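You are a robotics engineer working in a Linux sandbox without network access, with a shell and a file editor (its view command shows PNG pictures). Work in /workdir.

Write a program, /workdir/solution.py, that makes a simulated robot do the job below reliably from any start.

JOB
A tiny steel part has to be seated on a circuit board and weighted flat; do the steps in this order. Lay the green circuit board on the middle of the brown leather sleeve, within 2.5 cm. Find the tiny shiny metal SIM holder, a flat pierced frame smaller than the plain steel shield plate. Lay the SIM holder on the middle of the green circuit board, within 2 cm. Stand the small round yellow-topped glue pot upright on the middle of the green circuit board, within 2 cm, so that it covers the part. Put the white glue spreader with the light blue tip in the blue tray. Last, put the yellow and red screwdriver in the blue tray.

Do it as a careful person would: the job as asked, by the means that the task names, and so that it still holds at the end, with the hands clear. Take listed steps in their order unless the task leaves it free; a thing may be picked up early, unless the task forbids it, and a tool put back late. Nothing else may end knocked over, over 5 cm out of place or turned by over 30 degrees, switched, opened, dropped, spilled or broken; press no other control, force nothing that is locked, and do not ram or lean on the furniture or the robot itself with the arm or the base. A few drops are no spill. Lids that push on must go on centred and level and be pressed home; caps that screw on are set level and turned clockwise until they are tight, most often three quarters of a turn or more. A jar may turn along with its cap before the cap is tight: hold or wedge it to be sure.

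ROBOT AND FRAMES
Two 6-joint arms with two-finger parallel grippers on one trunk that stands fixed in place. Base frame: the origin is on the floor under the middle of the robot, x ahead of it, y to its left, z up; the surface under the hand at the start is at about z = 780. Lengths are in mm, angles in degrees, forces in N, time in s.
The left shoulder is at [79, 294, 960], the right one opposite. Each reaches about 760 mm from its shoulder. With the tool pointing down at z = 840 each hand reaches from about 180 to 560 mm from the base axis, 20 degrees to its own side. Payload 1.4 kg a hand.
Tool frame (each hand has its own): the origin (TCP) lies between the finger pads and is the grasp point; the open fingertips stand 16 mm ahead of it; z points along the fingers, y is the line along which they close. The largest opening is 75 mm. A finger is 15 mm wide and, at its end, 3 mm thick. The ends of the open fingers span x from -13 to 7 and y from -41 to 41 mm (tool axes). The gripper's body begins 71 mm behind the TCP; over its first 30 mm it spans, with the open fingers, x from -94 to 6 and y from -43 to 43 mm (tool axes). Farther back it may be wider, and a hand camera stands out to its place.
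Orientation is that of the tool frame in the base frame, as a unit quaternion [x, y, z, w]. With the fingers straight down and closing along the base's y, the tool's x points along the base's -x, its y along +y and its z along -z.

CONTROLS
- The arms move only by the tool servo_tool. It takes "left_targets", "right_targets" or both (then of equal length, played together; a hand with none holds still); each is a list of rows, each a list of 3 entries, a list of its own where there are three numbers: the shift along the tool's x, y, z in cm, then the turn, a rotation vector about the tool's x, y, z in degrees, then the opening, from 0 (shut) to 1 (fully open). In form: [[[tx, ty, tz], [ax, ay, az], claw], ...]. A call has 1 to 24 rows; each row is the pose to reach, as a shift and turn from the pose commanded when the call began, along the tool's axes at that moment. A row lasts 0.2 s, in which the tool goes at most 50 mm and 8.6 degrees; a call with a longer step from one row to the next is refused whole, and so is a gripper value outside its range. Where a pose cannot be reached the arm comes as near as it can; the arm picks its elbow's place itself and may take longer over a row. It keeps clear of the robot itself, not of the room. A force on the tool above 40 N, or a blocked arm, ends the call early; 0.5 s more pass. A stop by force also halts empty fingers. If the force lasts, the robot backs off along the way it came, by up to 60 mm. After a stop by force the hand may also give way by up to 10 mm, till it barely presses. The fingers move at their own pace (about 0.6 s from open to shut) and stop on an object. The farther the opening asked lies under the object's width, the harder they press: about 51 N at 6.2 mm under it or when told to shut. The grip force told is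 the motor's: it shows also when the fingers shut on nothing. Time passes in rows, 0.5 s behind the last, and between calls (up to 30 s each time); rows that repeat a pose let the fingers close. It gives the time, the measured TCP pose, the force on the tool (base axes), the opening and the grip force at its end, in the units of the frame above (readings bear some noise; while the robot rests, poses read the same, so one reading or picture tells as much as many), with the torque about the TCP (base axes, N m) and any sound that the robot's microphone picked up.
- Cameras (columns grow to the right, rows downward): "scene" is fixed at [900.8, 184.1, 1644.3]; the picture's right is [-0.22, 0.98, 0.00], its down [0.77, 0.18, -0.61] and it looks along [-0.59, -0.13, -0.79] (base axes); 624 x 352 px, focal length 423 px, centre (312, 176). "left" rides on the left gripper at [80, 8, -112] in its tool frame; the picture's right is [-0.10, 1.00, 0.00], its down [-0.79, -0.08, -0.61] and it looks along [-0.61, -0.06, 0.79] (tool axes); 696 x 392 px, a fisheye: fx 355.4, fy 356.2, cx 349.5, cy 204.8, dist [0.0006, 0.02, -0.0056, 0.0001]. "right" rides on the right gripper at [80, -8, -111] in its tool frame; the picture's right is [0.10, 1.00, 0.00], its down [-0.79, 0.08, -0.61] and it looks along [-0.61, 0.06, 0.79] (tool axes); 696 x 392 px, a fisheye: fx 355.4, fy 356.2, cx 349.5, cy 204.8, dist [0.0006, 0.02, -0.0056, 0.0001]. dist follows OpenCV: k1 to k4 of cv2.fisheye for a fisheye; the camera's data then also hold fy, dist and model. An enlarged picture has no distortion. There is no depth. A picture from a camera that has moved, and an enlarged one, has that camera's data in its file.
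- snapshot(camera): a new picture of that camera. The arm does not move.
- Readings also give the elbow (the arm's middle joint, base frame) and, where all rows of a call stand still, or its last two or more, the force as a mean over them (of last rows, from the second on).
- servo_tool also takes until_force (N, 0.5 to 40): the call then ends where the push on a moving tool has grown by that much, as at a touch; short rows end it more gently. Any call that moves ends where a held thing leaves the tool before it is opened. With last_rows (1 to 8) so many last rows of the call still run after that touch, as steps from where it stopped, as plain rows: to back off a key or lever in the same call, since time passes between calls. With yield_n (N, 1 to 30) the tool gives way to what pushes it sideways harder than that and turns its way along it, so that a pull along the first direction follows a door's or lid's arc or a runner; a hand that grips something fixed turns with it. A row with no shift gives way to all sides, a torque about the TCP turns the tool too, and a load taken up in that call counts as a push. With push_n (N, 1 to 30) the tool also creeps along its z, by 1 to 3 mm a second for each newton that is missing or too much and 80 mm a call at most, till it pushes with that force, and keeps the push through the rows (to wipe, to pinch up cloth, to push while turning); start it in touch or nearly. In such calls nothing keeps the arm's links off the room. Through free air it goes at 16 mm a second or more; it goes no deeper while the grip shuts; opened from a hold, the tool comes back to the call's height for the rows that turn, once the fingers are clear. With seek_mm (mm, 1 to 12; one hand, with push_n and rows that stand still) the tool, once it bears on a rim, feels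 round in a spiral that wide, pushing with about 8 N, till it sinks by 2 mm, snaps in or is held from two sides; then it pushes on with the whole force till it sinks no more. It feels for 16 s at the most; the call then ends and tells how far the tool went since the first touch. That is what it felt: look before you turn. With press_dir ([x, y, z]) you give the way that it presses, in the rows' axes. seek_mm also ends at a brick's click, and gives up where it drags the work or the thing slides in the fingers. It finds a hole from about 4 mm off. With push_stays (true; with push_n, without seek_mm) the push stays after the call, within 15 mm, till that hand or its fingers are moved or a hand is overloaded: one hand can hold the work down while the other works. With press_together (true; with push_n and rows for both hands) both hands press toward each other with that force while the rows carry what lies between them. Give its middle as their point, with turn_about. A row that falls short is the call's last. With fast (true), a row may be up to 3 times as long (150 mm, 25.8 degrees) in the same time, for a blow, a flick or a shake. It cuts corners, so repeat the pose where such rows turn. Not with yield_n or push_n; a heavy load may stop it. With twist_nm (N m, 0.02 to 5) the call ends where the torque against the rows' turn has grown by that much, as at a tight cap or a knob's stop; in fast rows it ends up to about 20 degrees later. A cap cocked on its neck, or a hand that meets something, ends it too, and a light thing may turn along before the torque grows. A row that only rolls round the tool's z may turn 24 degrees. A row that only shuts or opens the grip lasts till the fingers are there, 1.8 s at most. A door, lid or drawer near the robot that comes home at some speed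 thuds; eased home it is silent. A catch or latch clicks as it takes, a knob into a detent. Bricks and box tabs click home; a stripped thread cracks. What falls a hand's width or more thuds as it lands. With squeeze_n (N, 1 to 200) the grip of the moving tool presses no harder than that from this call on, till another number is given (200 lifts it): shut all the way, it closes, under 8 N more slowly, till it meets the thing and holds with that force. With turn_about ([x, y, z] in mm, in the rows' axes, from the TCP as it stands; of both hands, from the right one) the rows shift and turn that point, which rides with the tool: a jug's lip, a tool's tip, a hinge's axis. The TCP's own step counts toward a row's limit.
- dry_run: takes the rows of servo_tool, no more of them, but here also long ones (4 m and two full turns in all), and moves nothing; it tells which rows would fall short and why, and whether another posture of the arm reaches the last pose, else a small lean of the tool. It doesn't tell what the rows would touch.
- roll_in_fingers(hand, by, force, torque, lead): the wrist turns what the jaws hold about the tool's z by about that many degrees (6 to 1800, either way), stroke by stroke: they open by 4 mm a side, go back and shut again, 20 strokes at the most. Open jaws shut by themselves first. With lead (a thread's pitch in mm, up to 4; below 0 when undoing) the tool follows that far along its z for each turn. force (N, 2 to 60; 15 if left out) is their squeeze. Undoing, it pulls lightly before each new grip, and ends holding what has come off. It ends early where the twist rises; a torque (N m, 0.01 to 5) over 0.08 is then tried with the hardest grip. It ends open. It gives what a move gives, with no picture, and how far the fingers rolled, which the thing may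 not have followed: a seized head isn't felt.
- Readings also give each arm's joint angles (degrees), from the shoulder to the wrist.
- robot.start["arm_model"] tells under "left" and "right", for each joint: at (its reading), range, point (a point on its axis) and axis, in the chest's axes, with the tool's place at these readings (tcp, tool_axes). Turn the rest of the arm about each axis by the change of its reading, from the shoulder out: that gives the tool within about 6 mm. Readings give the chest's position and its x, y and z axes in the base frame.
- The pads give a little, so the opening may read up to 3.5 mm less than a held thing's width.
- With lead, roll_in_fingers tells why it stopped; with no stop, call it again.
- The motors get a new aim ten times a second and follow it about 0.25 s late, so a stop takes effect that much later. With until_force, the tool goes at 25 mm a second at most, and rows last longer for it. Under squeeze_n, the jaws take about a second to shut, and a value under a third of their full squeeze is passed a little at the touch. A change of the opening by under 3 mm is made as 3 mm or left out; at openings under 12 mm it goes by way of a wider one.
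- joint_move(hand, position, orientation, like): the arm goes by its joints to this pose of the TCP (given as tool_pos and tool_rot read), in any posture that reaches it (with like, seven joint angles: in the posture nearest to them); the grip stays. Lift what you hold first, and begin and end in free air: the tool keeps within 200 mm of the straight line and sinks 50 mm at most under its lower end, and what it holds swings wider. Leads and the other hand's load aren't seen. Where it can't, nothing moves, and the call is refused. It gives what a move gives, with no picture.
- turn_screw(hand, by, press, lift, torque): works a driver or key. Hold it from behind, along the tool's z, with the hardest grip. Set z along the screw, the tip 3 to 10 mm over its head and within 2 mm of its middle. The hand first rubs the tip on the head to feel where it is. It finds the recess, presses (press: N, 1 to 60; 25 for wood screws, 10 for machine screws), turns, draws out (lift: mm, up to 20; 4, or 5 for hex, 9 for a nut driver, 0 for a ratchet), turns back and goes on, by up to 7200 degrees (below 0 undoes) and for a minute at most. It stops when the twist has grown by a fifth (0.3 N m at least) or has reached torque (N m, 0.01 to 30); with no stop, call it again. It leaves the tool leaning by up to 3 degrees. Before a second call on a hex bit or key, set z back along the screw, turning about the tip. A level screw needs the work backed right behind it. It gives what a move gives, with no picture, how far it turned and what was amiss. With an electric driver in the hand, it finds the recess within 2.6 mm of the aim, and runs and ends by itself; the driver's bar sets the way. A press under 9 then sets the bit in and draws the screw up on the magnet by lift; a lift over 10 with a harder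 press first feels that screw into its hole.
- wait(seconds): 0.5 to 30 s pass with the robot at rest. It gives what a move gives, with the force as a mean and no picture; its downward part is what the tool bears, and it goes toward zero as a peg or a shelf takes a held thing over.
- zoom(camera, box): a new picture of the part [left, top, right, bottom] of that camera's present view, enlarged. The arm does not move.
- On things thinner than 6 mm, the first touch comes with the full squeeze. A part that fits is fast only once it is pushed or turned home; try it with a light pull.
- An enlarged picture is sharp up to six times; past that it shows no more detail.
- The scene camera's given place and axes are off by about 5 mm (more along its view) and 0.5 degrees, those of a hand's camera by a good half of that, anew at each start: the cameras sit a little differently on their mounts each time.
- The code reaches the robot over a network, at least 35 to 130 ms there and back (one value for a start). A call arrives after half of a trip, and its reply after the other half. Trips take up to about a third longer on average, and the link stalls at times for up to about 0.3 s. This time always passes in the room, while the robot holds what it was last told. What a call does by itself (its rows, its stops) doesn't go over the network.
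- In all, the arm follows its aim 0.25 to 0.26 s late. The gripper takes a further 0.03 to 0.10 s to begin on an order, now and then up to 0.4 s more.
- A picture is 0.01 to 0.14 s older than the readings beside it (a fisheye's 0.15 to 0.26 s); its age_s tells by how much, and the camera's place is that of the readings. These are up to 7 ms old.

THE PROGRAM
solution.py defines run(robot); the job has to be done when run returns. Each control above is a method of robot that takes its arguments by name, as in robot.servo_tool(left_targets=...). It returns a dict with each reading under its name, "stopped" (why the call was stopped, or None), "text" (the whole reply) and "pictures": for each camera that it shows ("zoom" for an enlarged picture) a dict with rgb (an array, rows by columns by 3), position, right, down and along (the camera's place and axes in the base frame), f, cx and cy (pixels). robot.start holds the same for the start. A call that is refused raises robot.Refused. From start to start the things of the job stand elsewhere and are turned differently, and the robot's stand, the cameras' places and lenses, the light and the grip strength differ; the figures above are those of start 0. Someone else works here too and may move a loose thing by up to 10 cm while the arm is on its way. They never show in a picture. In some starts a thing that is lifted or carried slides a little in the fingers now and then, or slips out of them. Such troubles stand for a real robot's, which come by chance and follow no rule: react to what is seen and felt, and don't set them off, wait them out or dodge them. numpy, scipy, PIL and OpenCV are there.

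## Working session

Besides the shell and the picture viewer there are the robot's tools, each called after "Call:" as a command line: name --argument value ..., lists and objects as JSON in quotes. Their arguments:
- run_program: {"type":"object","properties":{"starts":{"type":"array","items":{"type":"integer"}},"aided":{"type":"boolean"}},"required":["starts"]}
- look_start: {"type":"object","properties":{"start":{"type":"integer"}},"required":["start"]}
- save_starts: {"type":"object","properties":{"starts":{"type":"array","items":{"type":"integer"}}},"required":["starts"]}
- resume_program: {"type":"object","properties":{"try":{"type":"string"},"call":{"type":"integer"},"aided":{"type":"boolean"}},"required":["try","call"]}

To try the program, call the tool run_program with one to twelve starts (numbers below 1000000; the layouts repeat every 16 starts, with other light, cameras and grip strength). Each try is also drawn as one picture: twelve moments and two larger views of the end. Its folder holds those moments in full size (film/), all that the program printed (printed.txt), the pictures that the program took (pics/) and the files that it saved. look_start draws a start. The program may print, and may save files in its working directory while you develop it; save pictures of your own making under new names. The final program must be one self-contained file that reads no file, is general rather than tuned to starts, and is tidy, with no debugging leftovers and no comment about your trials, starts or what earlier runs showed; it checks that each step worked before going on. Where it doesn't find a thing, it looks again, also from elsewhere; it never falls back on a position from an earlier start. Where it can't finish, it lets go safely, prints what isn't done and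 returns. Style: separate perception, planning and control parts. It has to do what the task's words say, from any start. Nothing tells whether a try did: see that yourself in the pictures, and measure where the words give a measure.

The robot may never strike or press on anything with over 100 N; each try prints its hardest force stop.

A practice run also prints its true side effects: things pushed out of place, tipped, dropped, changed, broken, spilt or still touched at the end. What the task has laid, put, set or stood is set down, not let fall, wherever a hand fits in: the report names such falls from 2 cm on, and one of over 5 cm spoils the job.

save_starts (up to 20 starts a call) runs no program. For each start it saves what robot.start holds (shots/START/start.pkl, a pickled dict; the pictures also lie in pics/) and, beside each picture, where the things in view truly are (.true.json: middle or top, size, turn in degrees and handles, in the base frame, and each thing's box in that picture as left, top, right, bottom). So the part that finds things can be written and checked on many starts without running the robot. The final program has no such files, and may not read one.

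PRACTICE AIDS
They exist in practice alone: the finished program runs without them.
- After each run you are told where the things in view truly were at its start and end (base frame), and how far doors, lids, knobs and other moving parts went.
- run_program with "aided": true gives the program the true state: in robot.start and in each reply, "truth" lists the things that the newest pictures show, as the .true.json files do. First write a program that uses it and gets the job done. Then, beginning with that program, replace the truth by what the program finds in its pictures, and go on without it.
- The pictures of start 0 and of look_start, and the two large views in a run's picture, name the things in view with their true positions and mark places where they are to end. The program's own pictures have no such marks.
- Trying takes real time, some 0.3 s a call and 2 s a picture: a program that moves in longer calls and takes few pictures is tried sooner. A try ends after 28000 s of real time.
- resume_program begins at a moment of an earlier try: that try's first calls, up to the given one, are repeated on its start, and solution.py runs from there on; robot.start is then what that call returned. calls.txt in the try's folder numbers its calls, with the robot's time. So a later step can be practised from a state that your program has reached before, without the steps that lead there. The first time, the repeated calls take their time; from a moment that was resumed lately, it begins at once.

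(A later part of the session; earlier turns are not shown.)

Call:
run_program --starts '[1008,1009,1010,1011,1012,1013,1014,1015]'

```text
start 1008: the program ran to its end; ended at 395 s after 409 calls; force stops 0; side effects: none; picture: runs/023_start1008/film.png
truly, at the start (base frame, mm): green circuit board middle [354.0, 314.0, 781.0], turned -65.0 degrees; brown leather phone sleeve middle [433.0, 126.0, 782.0], turned 107.0 degrees; sim holder middle [406.0, 12.0, 781.0], turned 30.0 degrees; screen glue pot middle [362.0, 404.0, 786.0], turned -6.0 degrees; glue spreader middle [292.0, 6.0, 786.0], turned 168.0 degrees; parts tray top [370.0, -270.0, 783.0], turned 0.0 degrees; yellow and red screwdriver middle [638.0, 7.0, 808.0], turned -75.0 degrees; heating plate dial middle [536.0, 373.0, 811.0], turned to 0.0 degrees (shut 0.0, open 270.0); cell tester middle [555.0, 265.0, 794.0], turned -90.0 degrees; cell tester slider middle [573.0, 294.0, 807.0], slid to -0.0 (shut 0.0, open 4.0); black circuit board middle [370.0, -200.0, 785.0], turned 5.0 degrees; parts tray middle [370.0, -270.0, 800.0], turned 0.0 degrees; triple-a cell middle [628.0, 265.0, 789.0], turned -90.0 degrees; heating plate middle [610.0, 435.0, 815.0], turned -90.0 degrees; phone battery middle [595.0, 126.0, 786.0], turned -125.0 degrees; white corner bracket middle [545.0, 64.0, 781.0], turned -90.0 degrees
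truly, at the end (base frame, mm): green circuit board middle [433.0, 129.0, 786.0], turned -72.0 degrees; brown leather phone sleeve middle [433.0, 126.0, 782.0], turned 107.0 degrees; screen glue pot middle [436.0, 130.0, 796.0], turned 131.0 degrees; glue spreader middle [319.0, -239.0, 790.0], turned 89.0 degrees; parts tray top [368.0, -269.0, 783.0], turned 0.0 degrees; yellow and red screwdriver middle [431.0, -300.0, 794.0], turned 87.0 degrees; spare phone battery middle [368.0, -319.0, 786.0], turned 2.0 degrees; parts tray middle [368.0, -269.0, 800.0], turned 0.0 degrees; black circuit board middle [368.0, -199.0, 785.0], turned 5.0 degrees; battery charger middle [585.0, -335.0, 799.0], turned -90.0 degrees; cell tester middle [555.0, 265.0, 794.0], turned -90.0 degrees; spare phone battery middle [550.0, -244.0, 782.0], turned -88.0 degrees; anti-static brush middle [525.0, -672.0, 787.0], turned -88.0 degrees
truly, parts that move: heating plate dial turns from 0 (shut) to 270 (open) degrees: 0 at the start, 0 to 0 on the way, 0 at the end; cell tester slider slides from 0 (shut) to 4 (open) mm: -0 at the start, -0 to -0 on the way, -0 at the end; remote list key slides from 0 (shut) to 1 (open) mm: -0 at the start, -0 to -0 on the way, -0 at the end; remote number zero key slides from 0 (shut) to 1 (open) mm: -0 at the start, -0 to -0 on the way, -0 at the end; remote last key slides from 0 (shut) to 1 (open) mm: -0 at the start, -0 to -0 on the way, -0 at the end; charger start key slides from 0 (shut) to 2 (open) mm: -0 at the start, -0 to -0 on the way, -0 at the end; remote number seven key slides from 0 (shut) to 1 (open) mm: -0 at the start, -0 to -0 on the way, -0 at the end; remote number four key slides from 0 (shut) to 1 (open) mm: -0 at the start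, -0 to -0 on the way, -0 at the end
done: lay the circuit board on the sleeve
done: lay the SIM holder on the circuit board
done: stand the glue pot on the SIM holder
done: put the glue spreader in the tray
done: put the screwdriver in the tray

start 1009: the program ran to its end; ended at 469 s after 517 calls; force stops 0; side effects: none; picture: runs/023_start1009/film.png
truly, at the start (base frame, mm): green circuit board middle [466.0, 322.0, 781.0], turned 158.0 degrees; brown leather phone sleeve middle [386.0, 213.0, 782.0], turned 18.0 degrees; sim holder middle [367.0, 87.0, 781.0], turned -174.0 degrees; screen glue pot middle [441.0, 401.0, 786.0], turned -42.0 degrees; glue spreader middle [321.0, -48.0, 786.0], turned 60.0 degrees; parts tray top [420.0, -270.0, 783.0], turned 0.0 degrees; yellow and red screwdriver middle [688.0, 7.0, 808.0], turned -75.0 degrees; black circuit board middle [420.0, -200.0, 785.0], turned 5.0 degrees; parts tray middle [420.0, -270.0, 800.0], turned 0.0 degrees; spare phone battery middle [420.0, -320.0, 786.0], turned 2.0 degrees; mobile phone middle [597.0, -126.0, 784.0], turned 2.0 degrees; white corner bracket middle [595.0, 64.0, 781.0], turned -90.0 degrees; spare phone battery middle [600.0, -244.0, 782.0], turned -88.0 degrees; heating plate dial middle [586.0, 373.0, 811.0], turned to 0.0 degrees (shut 0.0, open 270.0)
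truly, at the end (base frame, mm): green circuit board middle [385.0, 215.0, 786.0], turned 17.0 degrees; brown leather phone sleeve middle [386.0, 213.0, 782.0], turned 18.0 degrees; screen glue pot middle [383.0, 214.0, 796.0], turned -24.0 degrees; glue spreader middle [361.0, -247.0, 790.0], turned -92.0 degrees; parts tray top [418.0, -270.0, 783.0], turned 0.0 degrees; yellow and red screwdriver middle [486.0, -302.0, 794.0], turned 90.0 degrees; spare phone battery middle [418.0, -320.0, 786.0], turned 2.0 degrees; parts tray middle [418.0, -270.0, 800.0], turned 0.0 degrees; black circuit board middle [418.0, -200.0, 785.0], turned 5.0 degrees; charger start key middle [573.0, -363.0, 797.0], slid to -0.0 (shut 0.0, open 2.0)
truly, parts that move: heating plate dial turns from 0 (shut) to 270 (open) degrees: 0 at the start, 0 to 0 on the way, 0 at the end; charger start key slides from 0 (shut) to 2 (open) mm: -0 at the start, -0 to -0 on the way, -0 at the end; cell tester slider slides from 0 (shut) to 4 (open) mm: -0 at the start, -0 to -0 on the way, -0 at the end; tweezers upper leg turns from 0 (shut) to 3 (open) degrees: -0 at the start, -0 to -0 on the way, -0 at the end; remote list key slides from 0 (shut) to 1 (open) mm: -0 at the start, -0 to -0 on the way, -0 at the end; remote number zero key slides from 0 (shut) to 1 (open) mm: -0 at the start, -0 to -0 on the way, -0 at the end; remote number seven key slides from 0 (shut) to 1 (open) mm: -0 at the start, -0 to -0 on the way, -0 at the end; remote last key slides from 0 (shut) to 1 (open) mm: -0 at the start, -0 to -0 on the way, -0 at the end
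setback: the circuit board has been moved
done: lay the circuit board on the sleeve
done: lay the SIM holder on the circuit board
setback: stopped in row 3 (left hand): the held thing left the tool; the commanded pose is now the measured one
done: stand the glue pot on the SIM holder
done: put the glue spreader in the tray
done: put the screwdriver in the tray

start 1010: the program ran to its end; ended at 412 s after 416 calls; force stops 0; side effects: none; picture: runs/023_start1010/film.png
truly, at the start (base frame, mm): green circuit board middle [358.0, 336.0, 781.0], turned 102.0 degrees; brown leather phone sleeve middle [457.0, 106.0, 782.0], turned 92.0 degrees; sim holder middle [384.0, 22.0, 781.0], turned -68.0 degrees; screen glue pot middle [476.0, 294.0, 786.0], turned -123.0 degrees; glue spreader middle [399.0, -52.0, 786.0], turned -32.0 degrees; parts tray top [420.0, -270.0, 783.0], turned 0.0 degrees; yellow and red screwdriver middle [688.0, 7.0, 808.0], turned -75.0 degrees; black circuit board middle [420.0, -200.0, 785.0], turned 5.0 degrees; parts tray middle [420.0, -270.0, 800.0], turned 0.0 degrees; spare phone battery middle [420.0, -320.0, 786.0], turned 2.0 degrees; white corner bracket middle [595.0, 64.0, 781.0], turned -90.0 degrees; cell tester middle [605.0, 265.0, 794.0], turned -90.0 degrees; mobile phone middle [597.0, -126.0, 784.0], turned 2.0 degrees; cell tester slider middle [623.0, 294.0, 807.0], slid to -0.0 (shut 0.0, open 4.0); phone battery middle [645.0, 126.0, 786.0], turned -125.0 degrees; heating plate dial middle [586.0, 373.0, 811.0], turned to 0.0 degrees (shut 0.0, open 270.0)
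truly, at the end (base frame, mm): green circuit board middle [456.0, 110.0, 786.0], turned 91.0 degrees; brown leather phone sleeve middle [457.0, 106.0, 782.0], turned 92.0 degrees; screen glue pot middle [456.0, 111.0, 796.0], turned 147.0 degrees; glue spreader middle [367.0, -230.0, 790.0], turned 90.0 degrees; parts tray top [424.0, -271.0, 783.0], turned 0.0 degrees; yellow and red screwdriver middle [489.0, -304.0, 794.0], turned 89.0 degrees; spare phone battery middle [423.0, -321.0, 786.0], turned 1.0 degrees; parts tray middle [424.0, -271.0, 800.0], turned 0.0 degrees; black circuit board middle [424.0, -201.0, 785.0], turned 5.0 degrees; charger start key middle [573.0, -363.0, 797.0], slid to -0.0 (shut 0.0, open 2.0); heating plate dial middle [586.0, 373.0, 811.0], turned to 0.0 degrees (shut 0.0, open 270.0)
truly, parts that move: cell tester slider slides from 0 (shut) to 4 (open) mm: -0 at the start, -0 to -0 on the way, -0 at the end; heating plate dial turns from 0 (shut) to 270 (open) degrees: 0 at the start, 0 to 0 on the way, 0 at the end; charger start key slides from 0 (shut) to 2 (open) mm: -0 at the start, -0 to -0 on the way, -0 at the end; tweezers upper leg turns from 0 (shut) to 3 (open) degrees: -0 at the start, -0 to -0 on the way, -0 at the end; remote back key slides from 0 (shut) to 1 (open) mm: -0 at the start, -0 to -0 on the way, -0 at the end; remote list key slides from 0 (shut) to 1 (open) mm: -0 at the start, -0 to -0 on the way, -0 at the end; remote number zero key slides from 0 (shut) to 1 (open) mm: -0 at the start, -0 to -0 on the way, -0 at the end; remote number seven key slides from 0 (shut) to 1 (open) mm: -0 at the start, -0 to -0 on the way, -0 at the end
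done: lay the circuit board on the sleeve
done: lay the SIM holder on the circuit board
done: stand the glue pot on the SIM holder
done: put the glue spreader in the tray
done: put the screwdriver in the tray

start 1011: the program ran to its end; ended at 438 s after 443 calls; force stops 0; side effects: none; picture: runs/023_start1011/film.png
truly, at the start (base frame, mm): green circuit board middle [441.0, 351.0, 781.0], turned -77.0 degrees; brown leather phone sleeve middle [443.0, 179.0, 782.0], turned -166.0 degrees; sim holder middle [493.0, -30.0, 781.0], turned -179.0 degrees; screen glue pot middle [328.0, 278.0, 786.0], turned 121.0 degrees; glue spreader middle [354.0, -41.0, 786.0], turned -80.0 degrees; parts tray top [420.0, -270.0, 783.0], turned 0.0 degrees; yellow and red screwdriver middle [688.0, 7.0, 808.0], turned -75.0 degrees; black circuit board middle [420.0, -200.0, 785.0], turned 5.0 degrees; parts tray middle [420.0, -270.0, 800.0], turned 0.0 degrees; spare phone battery middle [420.0, -320.0, 786.0], turned 2.0 degrees; mobile phone middle [597.0, -126.0, 784.0], turned 2.0 degrees; white corner bracket middle [595.0, 64.0, 781.0], turned -90.0 degrees; remote number zero key middle [625.0, -14.0, 797.0], slid to -0.0 (shut 0.0, open 1.0); remote last key middle [627.0, -30.0, 797.0], slid to -0.0 (shut 0.0, open 1.0); remote list key middle [623.0, 2.0, 797.0], slid to -0.0 (shut 0.0, open 1.0); cell tester middle [605.0, 265.0, 794.0], turned -90.0 degrees
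truly, at the end (base frame, mm): green circuit board middle [445.0, 179.0, 786.0], turned 14.0 degrees; brown leather phone sleeve middle [443.0, 179.0, 782.0], turned -166.0 degrees; screen glue pot middle [443.0, 179.0, 796.0], turned 137.0 degrees; glue spreader middle [364.0, -262.0, 790.0], turned -92.0 degrees; parts tray top [418.0, -270.0, 783.0], turned 0.0 degrees; yellow and red screwdriver middle [487.0, -305.0, 794.0], turned 89.0 degrees; spare phone battery middle [419.0, -320.0, 786.0], turned 2.0 degrees; parts tray middle [418.0, -270.0, 800.0], turned 0.0 degrees; black circuit board middle [419.0, -200.0, 785.0], turned 5.0 degrees; charger start key middle [573.0, -363.0, 797.0], slid to -0.0 (shut 0.0, open 2.0)
truly, parts that move: remote number zero key slides from 0 (shut) to 1 (open) mm: -0 at the start, -0 to -0 on the way, -0 at the end; remote last key slides from 0 (shut) to 1 (open) mm: -0 at the start, -0 to -0 on the way, -0 at the end; remote list key slides from 0 (shut) to 1 (open) mm: -0 at the start, -0 to -0 on the way, -0 at the end; heating plate dial turns from 0 (shut) to 270 (open) degrees: 0 at the start, 0 to 0 on the way, 0 at the end; charger start key slides from 0 (shut) to 2 (open) mm: -0 at the start, -0 to -0 on the way, -0 at the end; cell tester slider slides from 0 (shut) to 4 (open) mm: -0 at the start, -0 to -0 on the way, -0 at the end; remote number seven key slides from 0 (shut) to 1 (open) mm: -0 at the start, -0 to -0 on the way, -0 at the end; remote number eight key slides from 0 (shut) to 1 (open) mm: -0 at the start, -0 to -0 on the way, -0 at the end
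done: lay the circuit board on the sleeve
done: lay the SIM holder on the circuit board
done: stand the glue pot on the SIM holder
done: put the glue spreader in the tray
done: put the screwdriver in the tray

start 1012: the program ran to its end; ended at 508 s after 516 calls; force stops 0; side effects: none; picture: runs/023_start1012/film.png
truly, at the start (base frame, mm): green circuit board middle [495.0, 324.0, 781.0], turned -123.0 degrees; brown leather phone sleeve middle [458.0, 184.0, 782.0], turned 30.0 degrees; sim holder middle [462.0, 80.0, 781.0], turned -100.0 degrees; screen glue pot middle [315.0, 190.0, 786.0], turned -131.0 degrees; glue spreader middle [341.0, -41.0, 786.0], turned 170.0 degrees; parts tray top [420.0, -220.0, 783.0], turned 0.0 degrees; yellow and red screwdriver middle [688.0, 57.0, 808.0], turned -75.0 degrees; black circuit board middle [420.0, -150.0, 785.0], turned 5.0 degrees; parts tray middle [420.0, -220.0, 800.0], turned 0.0 degrees; spare phone battery middle [420.0, -270.0, 786.0], turned 2.0 degrees; heating plate dial middle [586.0, 423.0, 811.0], turned to 0.0 degrees (shut 0.0, open 270.0); mobile phone middle [597.0, -76.0, 784.0], turned 2.0 degrees; spare phone battery middle [600.0, -194.0, 782.0], turned -88.0 degrees; white corner bracket middle [595.0, 113.0, 781.0], turned -90.0 degrees; cell tester slider middle [623.0, 343.0, 807.0], slid to -0.0 (shut 0.0, open 4.0); cell tester middle [605.0, 315.0, 794.0], turned -90.0 degrees
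truly, at the end (base frame, mm): green circuit board middle [464.0, 186.0, 786.0], turned -149.0 degrees; brown leather phone sleeve middle [458.0, 184.0, 782.0], turned 30.0 degrees; screen glue pot middle [462.0, 185.0, 796.0], turned 127.0 degrees; glue spreader middle [377.0, -160.0, 790.0], turned -91.0 degrees; parts tray top [420.0, -220.0, 783.0], turned 0.0 degrees; yellow and red screwdriver middle [489.0, -253.0, 794.0], turned 89.0 degrees; spare phone battery middle [420.0, -270.0, 786.0], turned 2.0 degrees; parts tray middle [420.0, -220.0, 800.0], turned 0.0 degrees; black circuit board middle [422.0, -150.0, 785.0], turned 4.0 degrees; charger start key middle [573.0, -313.0, 797.0], slid to -0.0 (shut 0.0, open 2.0); cell tester middle [605.0, 315.0, 794.0], turned -90.0 degrees; cell tester slider middle [623.0, 343.0, 807.0], slid to -0.0 (shut 0.0, open 4.0)
truly, parts that move: heating plate dial turns from 0 (shut) to 270 (open) degrees: 0 at the start, 0 to 0 on the way, 0 at the end; cell tester slider slides from 0 (shut) to 4 (open) mm: -0 at the start, -0 to -0 on the way, -0 at the end; charger start key slides from 0 (shut) to 2 (open) mm: -0 at the start, -0 to -0 on the way, -0 at the end; tweezers upper leg turns from 0 (shut) to 3 (open) degrees: -0 at the start, -0 to -0 on the way, -0 at the end; remote list key slides from 0 (shut) to 1 (open) mm: -0 at the start, -0 to -0 on the way, -0 at the end; remote number seven key slides from 0 (shut) to 1 (open) mm: -0 at the start, -0 to -0 on the way, -0 at the end; remote number zero key slides from 0 (shut) to 1 (open) mm: -0 at the start, -0 to -0 on the way, -0 at the end; remote last key slides from 0 (shut) to 1 (open) mm: -0 at the start, -0 to -0 on the way, -0 at the end
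done: lay the circuit board on the sleeve
setback: stopped in row 9 (left hand): the held thing left the tool; the commanded pose is now the measured one
done: lay the SIM holder on the circuit board
done: stand the glue pot on the SIM holder
setback: the glue spreader has been moved
done: put the glue spreader in the tray
done: put the screwdriver in the tray

start 1013: the program ran to its end; ended at 515 s after 560 calls; force stops 0; side effects: none; picture: runs/023_start1013/film.png
truly, at the start (base frame, mm): green circuit board middle [488.0, 354.0, 781.0], turned -10.0 degrees; brown leather phone sleeve middle [430.0, 220.0, 782.0], turned -68.0 degrees; sim holder middle [523.0, 116.0, 781.0], turned 69.0 degrees; screen glue pot middle [326.0, 351.0, 786.0], turned -50.0 degrees; glue spreader middle [314.0, -64.0, 786.0], turned 67.0 degrees; parts tray top [420.0, -270.0, 783.0], turned 0.0 degrees; yellow and red screwdriver middle [688.0, 7.0, 808.0], turned -75.0 degrees; black circuit board middle [420.0, -200.0, 785.0], turned 5.0 degrees; parts tray middle [420.0, -270.0, 800.0], turned 0.0 degrees; spare phone battery middle [420.0, -320.0, 786.0], turned 2.0 degrees; white corner bracket middle [595.0, 63.0, 781.0], turned -90.0 degrees; mobile phone middle [597.0, -126.0, 784.0], turned 2.0 degrees; heating plate dial middle [586.0, 373.0, 811.0], turned to 0.0 degrees (shut 0.0, open 270.0); spare phone battery middle [600.0, -244.0, 782.0], turned -88.0 degrees; phone battery middle [646.0, 126.0, 786.0], turned -125.0 degrees; tweezers upper leg middle [669.0, 50.0, 784.0], turned to -0.0 degrees (shut 0.0, open 3.0)
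truly, at the end (base frame, mm): green circuit board middle [436.0, 221.0, 786.0], turned -68.0 degrees; brown leather phone sleeve middle [430.0, 220.0, 782.0], turned -68.0 degrees; screen glue pot middle [435.0, 221.0, 796.0], turned -13.0 degrees; glue spreader middle [360.0, -252.0, 790.0], turned -91.0 degrees; parts tray top [420.0, -270.0, 783.0], turned 0.0 degrees; yellow and red screwdriver middle [474.0, -306.0, 794.0], turned 92.0 degrees; spare phone battery middle [420.0, -320.0, 786.0], turned 2.0 degrees; parts tray middle [420.0, -270.0, 800.0], turned 0.0 degrees; black circuit board middle [420.0, -200.0, 785.0], turned 5.0 degrees; charger start key middle [573.0, -363.0, 797.0], slid to -0.0 (shut 0.0, open 2.0)
truly, parts that move: heating plate dial turns from 0 (shut) to 270 (open) degrees: 0 at the start, 0 to 0 on the way, 0 at the end; tweezers upper leg turns from 0 (shut) to 3 (open) degrees: -0 at the start, -0 to -0 on the way, -0 at the end; charger start key slides from 0 (shut) to 2 (open) mm: -0 at the start, -0 to -0 on the way, -0 at the end; cell tester slider slides from 0 (shut) to 4 (open) mm: -0 at the start, -0 to -0 on the way, -0 at the end; remote list key slides from 0 (shut) to 1 (open) mm: -0 at the start, -0 to -0 on the way, -0 at the end; remote back key slides from 0 (shut) to 1 (open) mm: -0 at the start, -0 to -0 on the way, -0 at the end; remote number seven key slides from 0 (shut) to 1 (open) mm: -0 at the start, -0 to -0 on the way, -0 at the end; remote number eight key slides from 0 (shut) to 1 (open) mm: -0 at the start, -0 to -0 on the way, -0 at the end
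done: lay the circuit board on the sleeve
setback: the SIM holder is not held: the fingers are 0 mm apart
done: lay the SIM holder on the circuit board
setback: stopped in row 7 (left hand): the held thing left the tool; the commanded pose is now the measured one
setback: stopped in row 10 (left hand): the held thing left the tool; the commanded pose is now the measured one
done: stand the glue pot on the SIM holder
done: put the glue spreader in the tray
done: put the screwdriver in the tray

start 1014: the program ran to its end; ended at 419 s after 410 calls; force stops 0; side effects: none; picture: runs/023_start1014/film.png
truly, at the start (base frame, mm): green circuit board middle [502.0, 447.0, 781.0], turned -134.0 degrees; brown leather phone sleeve middle [479.0, 148.0, 782.0], turned -86.0 degrees; sim holder middle [406.0, 20.0, 781.0], turned 96.0 degrees; screen glue pot middle [361.0, 242.0, 786.0], turned 139.0 degrees; glue spreader middle [479.0, -1.0, 786.0], turned -43.0 degrees; parts tray top [420.0, -270.0, 783.0], turned 0.0 degrees; yellow and red screwdriver middle [688.0, 7.0, 808.0], turned -75.0 degrees; black circuit board middle [420.0, -200.0, 785.0], turned 5.0 degrees; parts tray middle [420.0, -270.0, 800.0], turned 0.0 degrees; spare phone battery middle [420.0, -320.0, 786.0], turned 2.0 degrees; mobile phone middle [597.0, -126.0, 784.0], turned 2.0 degrees; spare phone battery middle [600.0, -244.0, 782.0], turned -88.0 degrees; white corner bracket middle [595.0, 63.0, 781.0], turned -90.0 degrees; charger start key middle [573.0, -363.0, 797.0], slid to -0.0 (shut 0.0, open 2.0); heating plate dial middle [586.0, 373.0, 811.0], turned to 0.0 degrees (shut 0.0, open 270.0); tweezers upper leg middle [669.0, 50.0, 784.0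], turned to -0.0 degrees (shut 0.0, open 3.0)
truly, at the end (base frame, mm): green circuit board middle [479.0, 147.0, 786.0], turned 93.0 degrees; brown leather phone sleeve middle [479.0, 148.0, 782.0], turned -86.0 degrees; screen glue pot middle [482.0, 151.0, 796.0], turned 23.0 degrees; glue spreader middle [364.0, -229.0, 790.0], turned -89.0 degrees; parts tray top [419.0, -270.0, 783.0], turned 0.0 degrees; yellow and red screwdriver middle [487.0, -303.0, 794.0], turned 89.0 degrees; spare phone battery middle [419.0, -320.0, 786.0], turned 2.0 degrees; parts tray middle [419.0, -270.0, 800.0], turned 0.0 degrees; black circuit board middle [419.0, -200.0, 785.0], turned 5.0 degrees; charger start key middle [573.0, -363.0, 797.0], slid to -0.0 (shut 0.0, open 2.0)
truly, parts that move: charger start key slides from 0 (shut) to 2 (open) mm: -0 at the start, -0 to -0 on the way, -0 at the end; heating plate dial turns from 0 (shut) to 270 (open) degrees: 0 at the start, 0 to 0 on the way, 0 at the end; tweezers upper leg turns from 0 (shut) to 3 (open) degrees: -0 at the start, -0 to -0 on the way, -0 at the end; cell tester slider slides from 0 (shut) to 4 (open) mm: -0 at the start, -0 to -0 on the way, -0 at the end; ultrasonic bath start key slides from 0 (shut) to 2 (open) mm: -0 at the start, -0 to -0 on the way, -0 at the end; remote list key slides from 0 (shut) to 1 (open) mm: -0 at the start, -0 to -0 on the way, -0 at the end; remote number seven key slides from 0 (shut) to 1 (open) mm: -0 at the start, -0 to -0 on the way, -0 at the end; remote number zero key slides from 0 (shut) to 1 (open) mm: -0 at the start, -0 to -0 on the way, -0 at the end
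done: lay the circuit board on the sleeve
done: lay the SIM holder on the circuit board
done: stand the glue pot on the SIM holder
done: put the glue spreader in the tray
done: put the screwdriver in the tray

start 1015: the program ran to its end; ended at 461 s after 488 calls; force stops 0; side effects: none; picture: runs/023_start1015/film.png
truly, at the start (base frame, mm): green circuit board middle [484.0, 428.0, 781.0], turned 52.0 degrees; brown leather phone sleeve middle [351.0, 297.0, 782.0], turned 98.0 degrees; sim holder middle [435.0, 9.0, 781.0], turned -161.0 degrees; screen glue pot middle [348.0, 429.0, 786.0], turned -27.0 degrees; glue spreader middle [349.0, 109.0, 786.0], turned -69.0 degrees; parts tray top [420.0, -220.0, 783.0], turned 0.0 degrees; yellow and red screwdriver middle [688.0, 57.0, 808.0], turned -75.0 degrees; black circuit board middle [420.0, -150.0, 785.0], turned 5.0 degrees; parts tray middle [420.0, -220.0, 800.0], turned 0.0 degrees; spare phone battery middle [420.0, -270.0, 786.0], turned 2.0 degrees; mobile phone middle [597.0, -76.0, 784.0], turned 2.0 degrees; white corner bracket middle [595.0, 113.0, 781.0], turned -90.0 degrees; spare phone battery middle [600.0, -194.0, 782.0], turned -88.0 degrees; heating plate dial middle [586.0, 423.0, 811.0], turned to 0.0 degrees (shut 0.0, open 270.0)
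truly, at the end (base frame, mm): green circuit board middle [352.0, 296.0, 786.0], turned 97.0 degrees; brown leather phone sleeve middle [351.0, 297.0, 782.0], turned 98.0 degrees; screen glue pot middle [352.0, 294.0, 796.0], turned 69.0 degrees; glue spreader middle [364.0, -209.0, 790.0], turned -92.0 degrees; parts tray top [418.0, -220.0, 783.0], turned 0.0 degrees; yellow and red screwdriver middle [481.0, -256.0, 794.0], turned 87.0 degrees; spare phone battery middle [418.0, -270.0, 786.0], turned 2.0 degrees; parts tray middle [418.0, -220.0, 800.0], turned 0.0 degrees; black circuit board middle [418.0, -150.0, 785.0], turned 5.0 degrees; heating plate dial middle [586.0, 423.0, 811.0], turned to 0.0 degrees (shut 0.0, open 270.0); charger start key middle [573.0, -313.0, 797.0], slid to -0.0 (shut 0.0, open 2.0); cell tester middle [605.0, 315.0, 794.0], turned -90.0 degrees; cell tester slider middle [623.0, 343.0, 807.0], slid to -0.0 (shut 0.0, open 4.0)
truly, parts that move: heating plate dial turns from 0 (shut) to 270 (open) degrees: 0 at the start, 0 to 0 on the way, 0 at the end; cell tester slider slides from 0 (shut) to 4 (open) mm: -0 at the start, -0 to -0 on the way, -0 at the end; charger start key slides from 0 (shut) to 2 (open) mm: -0 at the start, -0 to -0 on the way, -0 at the end; tweezers upper leg turns from 0 (shut) to 3 (open) degrees: -0 at the start, -0 to -0 on the way, -0 at the end; remote number zero key slides from 0 (shut) to 1 (open) mm: -0 at the start, -0 to -0 on the way, -0 at the end; remote list key slides from 0 (shut) to 1 (open) mm: -0 at the start, -0 to -0 on the way, -0 at the end; remote last key slides from 0 (shut) to 1 (open) mm: -0 at the start, -0 to -0 on the way, -0 at the end; remote number eight key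 slides from 0 (shut) to 1 (open) mm: -0 at the start, -0 to -0 on the way, -0 at the end
done: lay the circuit board on the sleeve
setback: stopped in row 2 (left hand): the held thing left the tool; the commanded pose is now the measured one
done: lay the SIM holder on the circuit board
done: stand the glue pot on the SIM holder
done: put the glue spreader in the tray
done: put the screwdriver in the tray
```

View /workdir/runs/023_start1013/film.png

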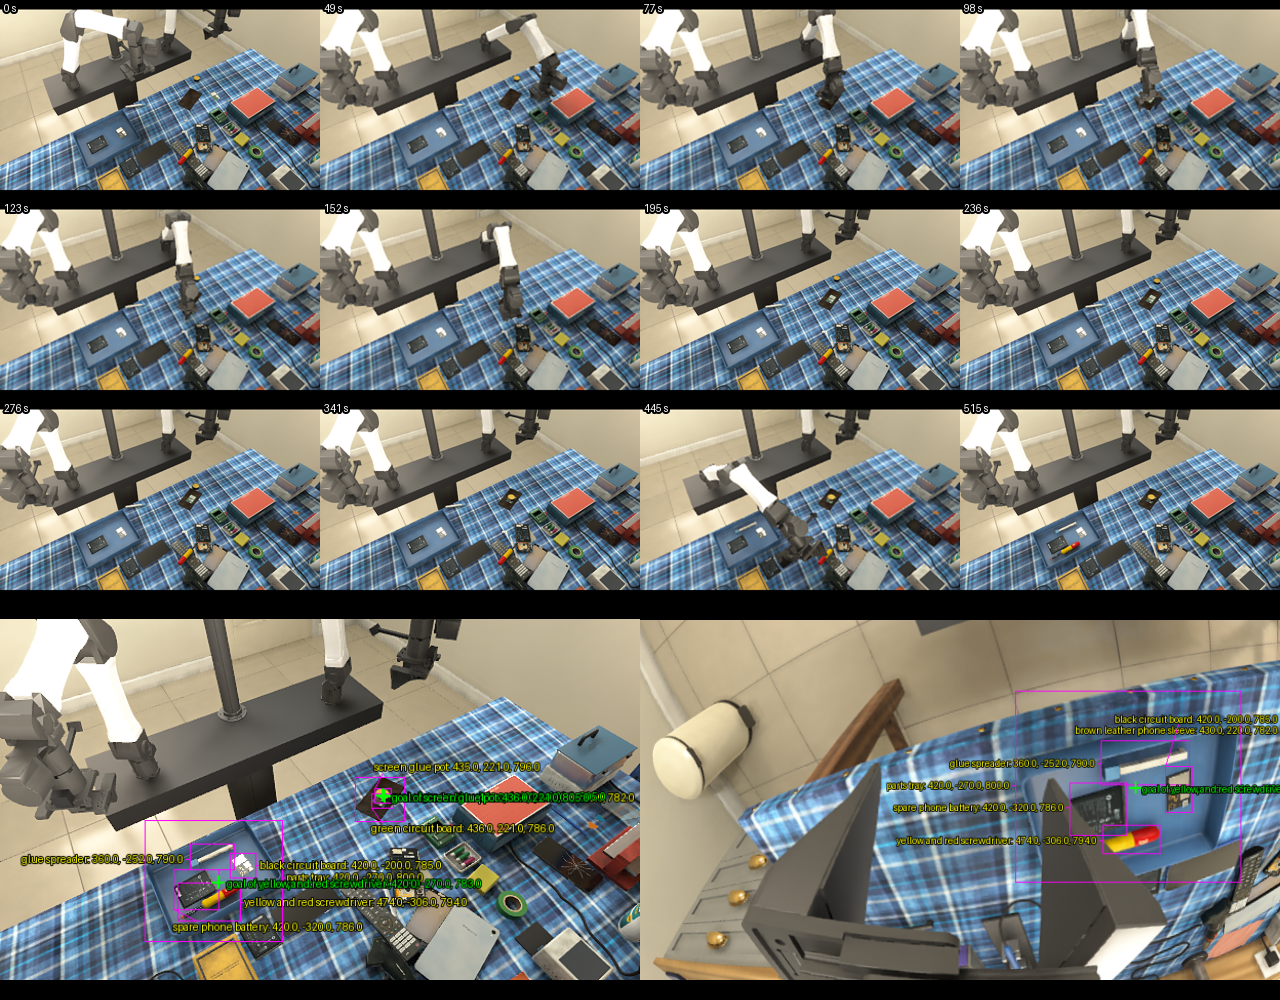

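```bash
cd /workdir; ls runs/023_start1013 runs/023_start1013/film; head -c 1500 runs/023_start1013/calls.txt; echo; for s in 1009 1012 1013 1015; do echo == $s; grep -n -i "left the tool\|stopped" runs/023_start$s/calls.txt | cut -c1-260; done
```

```text
runs/023_start1013:
calls.txt
film
film.png
pics
printed.txt
solution.py

runs/023_start1013/film:
00_0s.png
01_49s.png
02_77s.png
03_98s.png
04_123s.png
05_152s.png
06_195s.png
07_236s.png
08_276s.png
09_341s.png
10_445s.png
11_515s.png
1 1.0 s joint_move
2 1.0 s zoom
3 2.8 s joint_move
4 3.0 s zoom
5 3.1 s snapshot
6 3.2 s zoom
7 3.2 s zoom
8 3.3 s zoom
9 3.4 s zoom
10 3.4 s zoom
11 3.5 s zoom
12 3.5 s zoom
13 3.6 s zoom
14 3.6 s zoom
15 3.7 s zoom
16 3.7 s zoom
17 3.8 s zoom
18 3.9 s zoom
19 3.9 s zoom
20 4.0 s zoom
21 4.0 s zoom
22 4.1 s zoom
23 4.1 s zoom
24 4.2 s zoom
25 4.2 s zoom
26 4.3 s zoom
27 4.3 s zoom
28 37.3 s servo_tool
29 38.4 s wait
30 38.4 s snapshot
31 39.1 s zoom
32 40.8 s servo_tool
33 43.0 s servo_tool
34 44.0 s servo_tool
35 45.0 s wait
36 45.0 s snapshot
37 45.5 s zoom
38 46.9 s servo_tool
39 47.9 s servo_tool
40 48.8 s servo_tool
41 49.8 s servo_tool
42 50.7 s servo_tool
43 51.7 s servo_tool
44 52.7 s wait
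45 52.8 s snapshot
46 53.3 s zoom
47 54.5 s servo_tool
48 56.5 s servo_tool
49 57.6 s servo_tool
50 59.4 s servo_tool
51 60.3 s servo_tool
52 61.5 s servo_tool
53 62.6 s servo_tool
54 65.5 s servo_tool
55 66.6 s wait
56 66.6 s snapshot
57 69.1 s servo_tool
58 70.0 s servo_tool
59 71.2 s servo_tool
60 72.3 s wait
61 72.3 s snapshot
62 72.8 s zoom
63 74.0 s servo_tool
64 75.0 s servo_tool
65 76.0 s servo_tool
66 77.3 s servo_tool
67 78.9 s servo_tool
68 79.8 s servo_tool
69 81.0 s servo_tool
70 82.6 s servo_tool
71 83.6 s wait
72 83.7 s snapshot
73 84.2 s zoom
74 88.5 s servo_tool
75 89.3 s joint_move
76 89.3 s snapshot
77 89.4 s zoom
78 89.4 s zoom
79 89.5 s zoom
80 89.5 s zoom
81 89.6 s zoom
82 89.7 s zoom
83 89.7 s zoom
84 89.8 s zoom
85 89.8 s zoom
86 89.9 s zoom
87 89.9 s zoom
8
== 1009
== 1012
== 1013
== 1015
```

```bash
cd /workdir; grep -v zoom runs/023_start1013/calls.txt | awk '$2>185 && $2<345' | awk '{printf "%s:%s:%s ", $1,$2,substr($4,1,4)}'; echo; ls runs/023_start1013/pics | grep left.png | tr '\n' ' '; cat dev/mont.py; python dev/stats.py runs/019* runs/022* runs/018* runs/016* 2>&1 | tail -40
```

```text
192:185.7:serv 193:186.9:serv 194:188.4:serv 195:189.5:wait 196:189.6:snap 198:194.4:serv 199:195.1:join 200:195.2:snap 223:201.9:serv 224:203.0:wait 225:203.1:snap 227:205.4:serv 228:206.5:serv 229:208.5:serv 230:209.5:wait 231:209.6:snap 233:211.0:serv 234:212.0:serv 235:213.5:serv 236:214.5:serv 237:215.5:wait 238:215.6:snap 240:218.4:serv 241:219.5:serv 242:220.7:serv 243:221.7:serv 244:222.6:serv 245:223.8:serv 246:226.0:serv 247:227.3:serv 248:228.5:serv 249:229.5:serv 250:230.4:serv 251:231.6:serv 252:234.8:serv 253:235.6:join 254:235.6:snap 277:242.3:serv 278:243.4:wait 279:243.4:snap 281:245.8:serv 282:247.7:serv 283:248.7:serv 284:249.7:wait 285:249.8:snap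 287:251.2:serv 288:252.2:serv 289:253.8:serv 290:254.7:serv 291:255.8:wait 292:255.8:snap 294:258.4:serv 295:259.6:serv 296:260.7:serv 297:261.9:serv 298:263.0:serv 299:266.6:serv 300:267.9:serv 301:269.1:serv 302:270.0:serv 303:271.0:serv 304:272.1:serv 305:275.6:serv 306:276.4:join 307:276.4:snap 330:284.9:serv 331:285.9:wait 332:285.9:snap 334:288.3:serv 335:290.2:serv 336:291.3:wait 337:291.4:snap 339:293.2:serv 340:294.1:serv 341:295.7:serv 342:296.8:wait 343:296.8:snap 345:299.9:serv 346:301.0:serv 347:302.6:serv 348:303.5:serv 349:304.5:serv 350:305.6:serv 351:309.9:serv 352:311.0:wait 353:311.0:snap 356:313.9:serv 357:314.9:serv 358:315.9:serv 359:316.9:wait 360:317.0:snap 362:318.4:serv 363:319.4:serv 364:320.4:serv 365:321.3:serv 366:322.3:serv 367:323.2:serv 368:324.2:serv 369:325.1:serv 370:326.1:serv 371:327.1:serv 372:328.2:serv 373:329.6:serv 374:331.1:serv 375:332.3:serv 376:333.3:serv 377:334.8:serv 378:335.9:wait 379:335.9:snap 381:339.8:serv 382:340.6:join 383:340.6:snap 
000_left.png 031_left.png 038_left.png 048_left.png 062_left.png 068_left.png 081_left.png 112_left.png 120_left.png 133_left.png 172_left.png 179_left.png 189_left.png 201_left.png 207_left.png 218_left.png 247_left.png 254_left.png 261_left.png 304_left.png 311_left.png 318_left.png 360_left.png 366_left.png 372_left.png 383_left.png 390_left.png 410_left.png 523_left.png import sys
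from PIL import Image
def mont(files,out,cols=3,w=None):
    ims=[Image.open(f).convert('RGB') if isinstance(f,str) else Image.fromarray(f) for f in files]
    if w: ims=[i.resize((w,int(i.height*w/i.width)),Image.LANCZOS) for i in ims]
    W=max(i.width for i in ims);H=max(i.height for i in ims)
    rows=(len(ims)+cols-1)//cols
    M=Image.new('RGB',(W*cols,H*rows))
    for k,i in enumerate(ims): M.paste(i,((k%cols)*W,(k//cols)*H))
    M.save(out)
if __name__=='__main__':
    mont(sys.argv[4:],sys.argv[1],int(sys.argv[2]),int(sys.argv[3]) or None)
```

```bash
cd /workdir; P=runs/023_start1013/pics; python dev/mont.py /tmp/a.png 3 480 $P/247_left.png $P/254_left.png $P/261_left.png $P/304_left.png $P/311_left.png $P/318_left.png $P/360_left.png $P/366_left.png $P/372_left.png $P/383_left.png $P/390_left.png $P/410_left.png; head -30 dev/stats.py; python dev/stats.py 016 018 019 022 2>&1 | tail -30
```

```text
import sys,glob,re,collections,os
rows=[]
for p in sys.argv[1:]:
  for d in sorted(glob.glob(f'/workdir/runs/{p}_*')):
    cur=None;done=0
    for l in open(d+'/trace.txt'):
        w=l.split()
        if len(w)<3: continue
        if w[2]=='review' and 'done' in l:
            if cur and 'f' in cur: cur.setdefault('out','ok' if int(w[-1])>cur['step'] or cur['relay'] else 'redo');rows.append(cur)
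            done=int(w[-1]);cur=None
        elif w[2]=='plan' and 'tilt' in l:
            m=re.search(r'relay (\w+) tilt (\d+) spin (\S+) w(\d+)',l);cur=dict(run=os.path.basename(d).replace('_start','/'),step=done,relay=m[1]=='True',tilt=int(m[2]),w=int(m[4]))
        elif w[2]=='shut' and cur: m=re.search(r'w(\S+) f(\S+)',l);cur['f']=float(m[2]);cur['width']=float(m[1])
        elif '!!' in l and cur and 'out' not in cur: cur['out']=w[2]+(':left' if 'left the tool' in l else ':'+l.split('!!')[1][10:50].strip())
G=collections.defaultdict(list)
for r in rows: G[r['step'],r['w'],(r['tilt']>13)+(r['tilt']>28) if r['step']==1 else 0].append(r)
for k,v in sorted(G.items()):
    print(k,'n',len(v),'ok',sum(r['out']=='ok' for r in v),'f ok',sorted(round(r['f']) for r in v if r['out']=='ok')[::max(1,len(v)//10)],[(r['run'],r['out'],r['f']) for r in v if r['out']!='ok'])
(0, 38, 0) n 26 ok 24 f ok [10, 11, 14, 15, 24, 24, 24, 24, 25, 26, 26, 29] [('019/78', 'pick:the circuit board is not held: the finge', 13.3), ('019/78', 'pick:the circuit board is not held: the finge', 0.5)]
(0, 58, 0) n 3 ok 3 f ok [24, 24, 25] []
(1, 16, 1) n 9 ok 3 f ok [5, 6, 7] [('018/75', 'withdraw:left', 8.6), ('018/91', 'withdraw:left', 5.3), ('019/75', 'withdraw:left', 3.8), ('019/80', 'withdraw:left', 4.9), ('019/80', 'withdraw:left', 4.4), ('019/80', 'withdraw:left', 4.0)]
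(1, 16, 2) n 7 ok 7 f ok [5, 5, 6, 6, 7, 7, 9] []
(1, 20, 0) n 19 ok 17 f ok [5, 5, 6, 7, 7, 7, 7, 7, 7, 9, 10, 11, 11, 11, 11, 11, 12] [('019/65', 'travel:left', 7.6), ('022/103', 'travel:left', 7.6)]
(1, 20, 1) n 1 ok 0 f ok [] [('019/80', 'travel:left', 9.1)]
(2, 42, 0) n 29 ok 27 f ok [16, 16, 16, 16, 16, 16, 17, 18, 18, 20, 21, 22, 25, 26] [('018/60', 'travel:left', 19.3), ('019/80', 'travel:left', 20.5)]
(3, 11, 0) n 26 ok 26 f ok [16, 19, 20, 21, 24, 26, 29, 31, 31, 32, 33, 34, 34] []
(4, 21, 0) n 27 ok 26 f ok [40, 40, 41, 41, 41, 42, 42, 42, 42, 42, 44, 44, 45] [('018/65', 'pick:the screwdriver is not held: the fingers', 13.6)]
```

View /tmp/a.png

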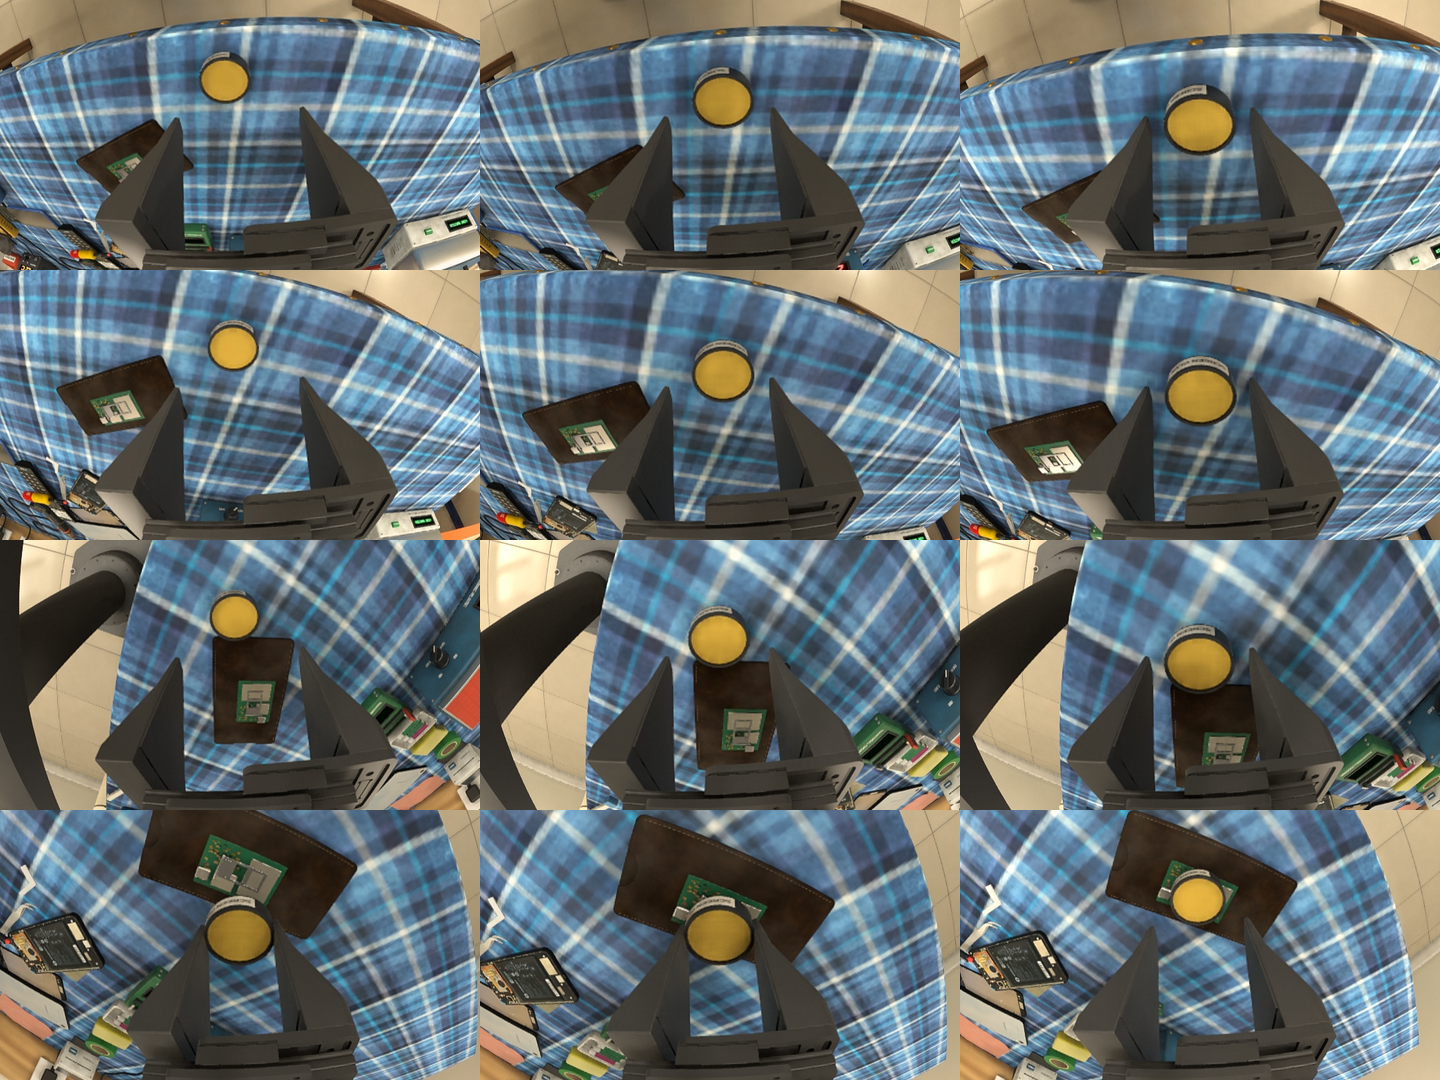

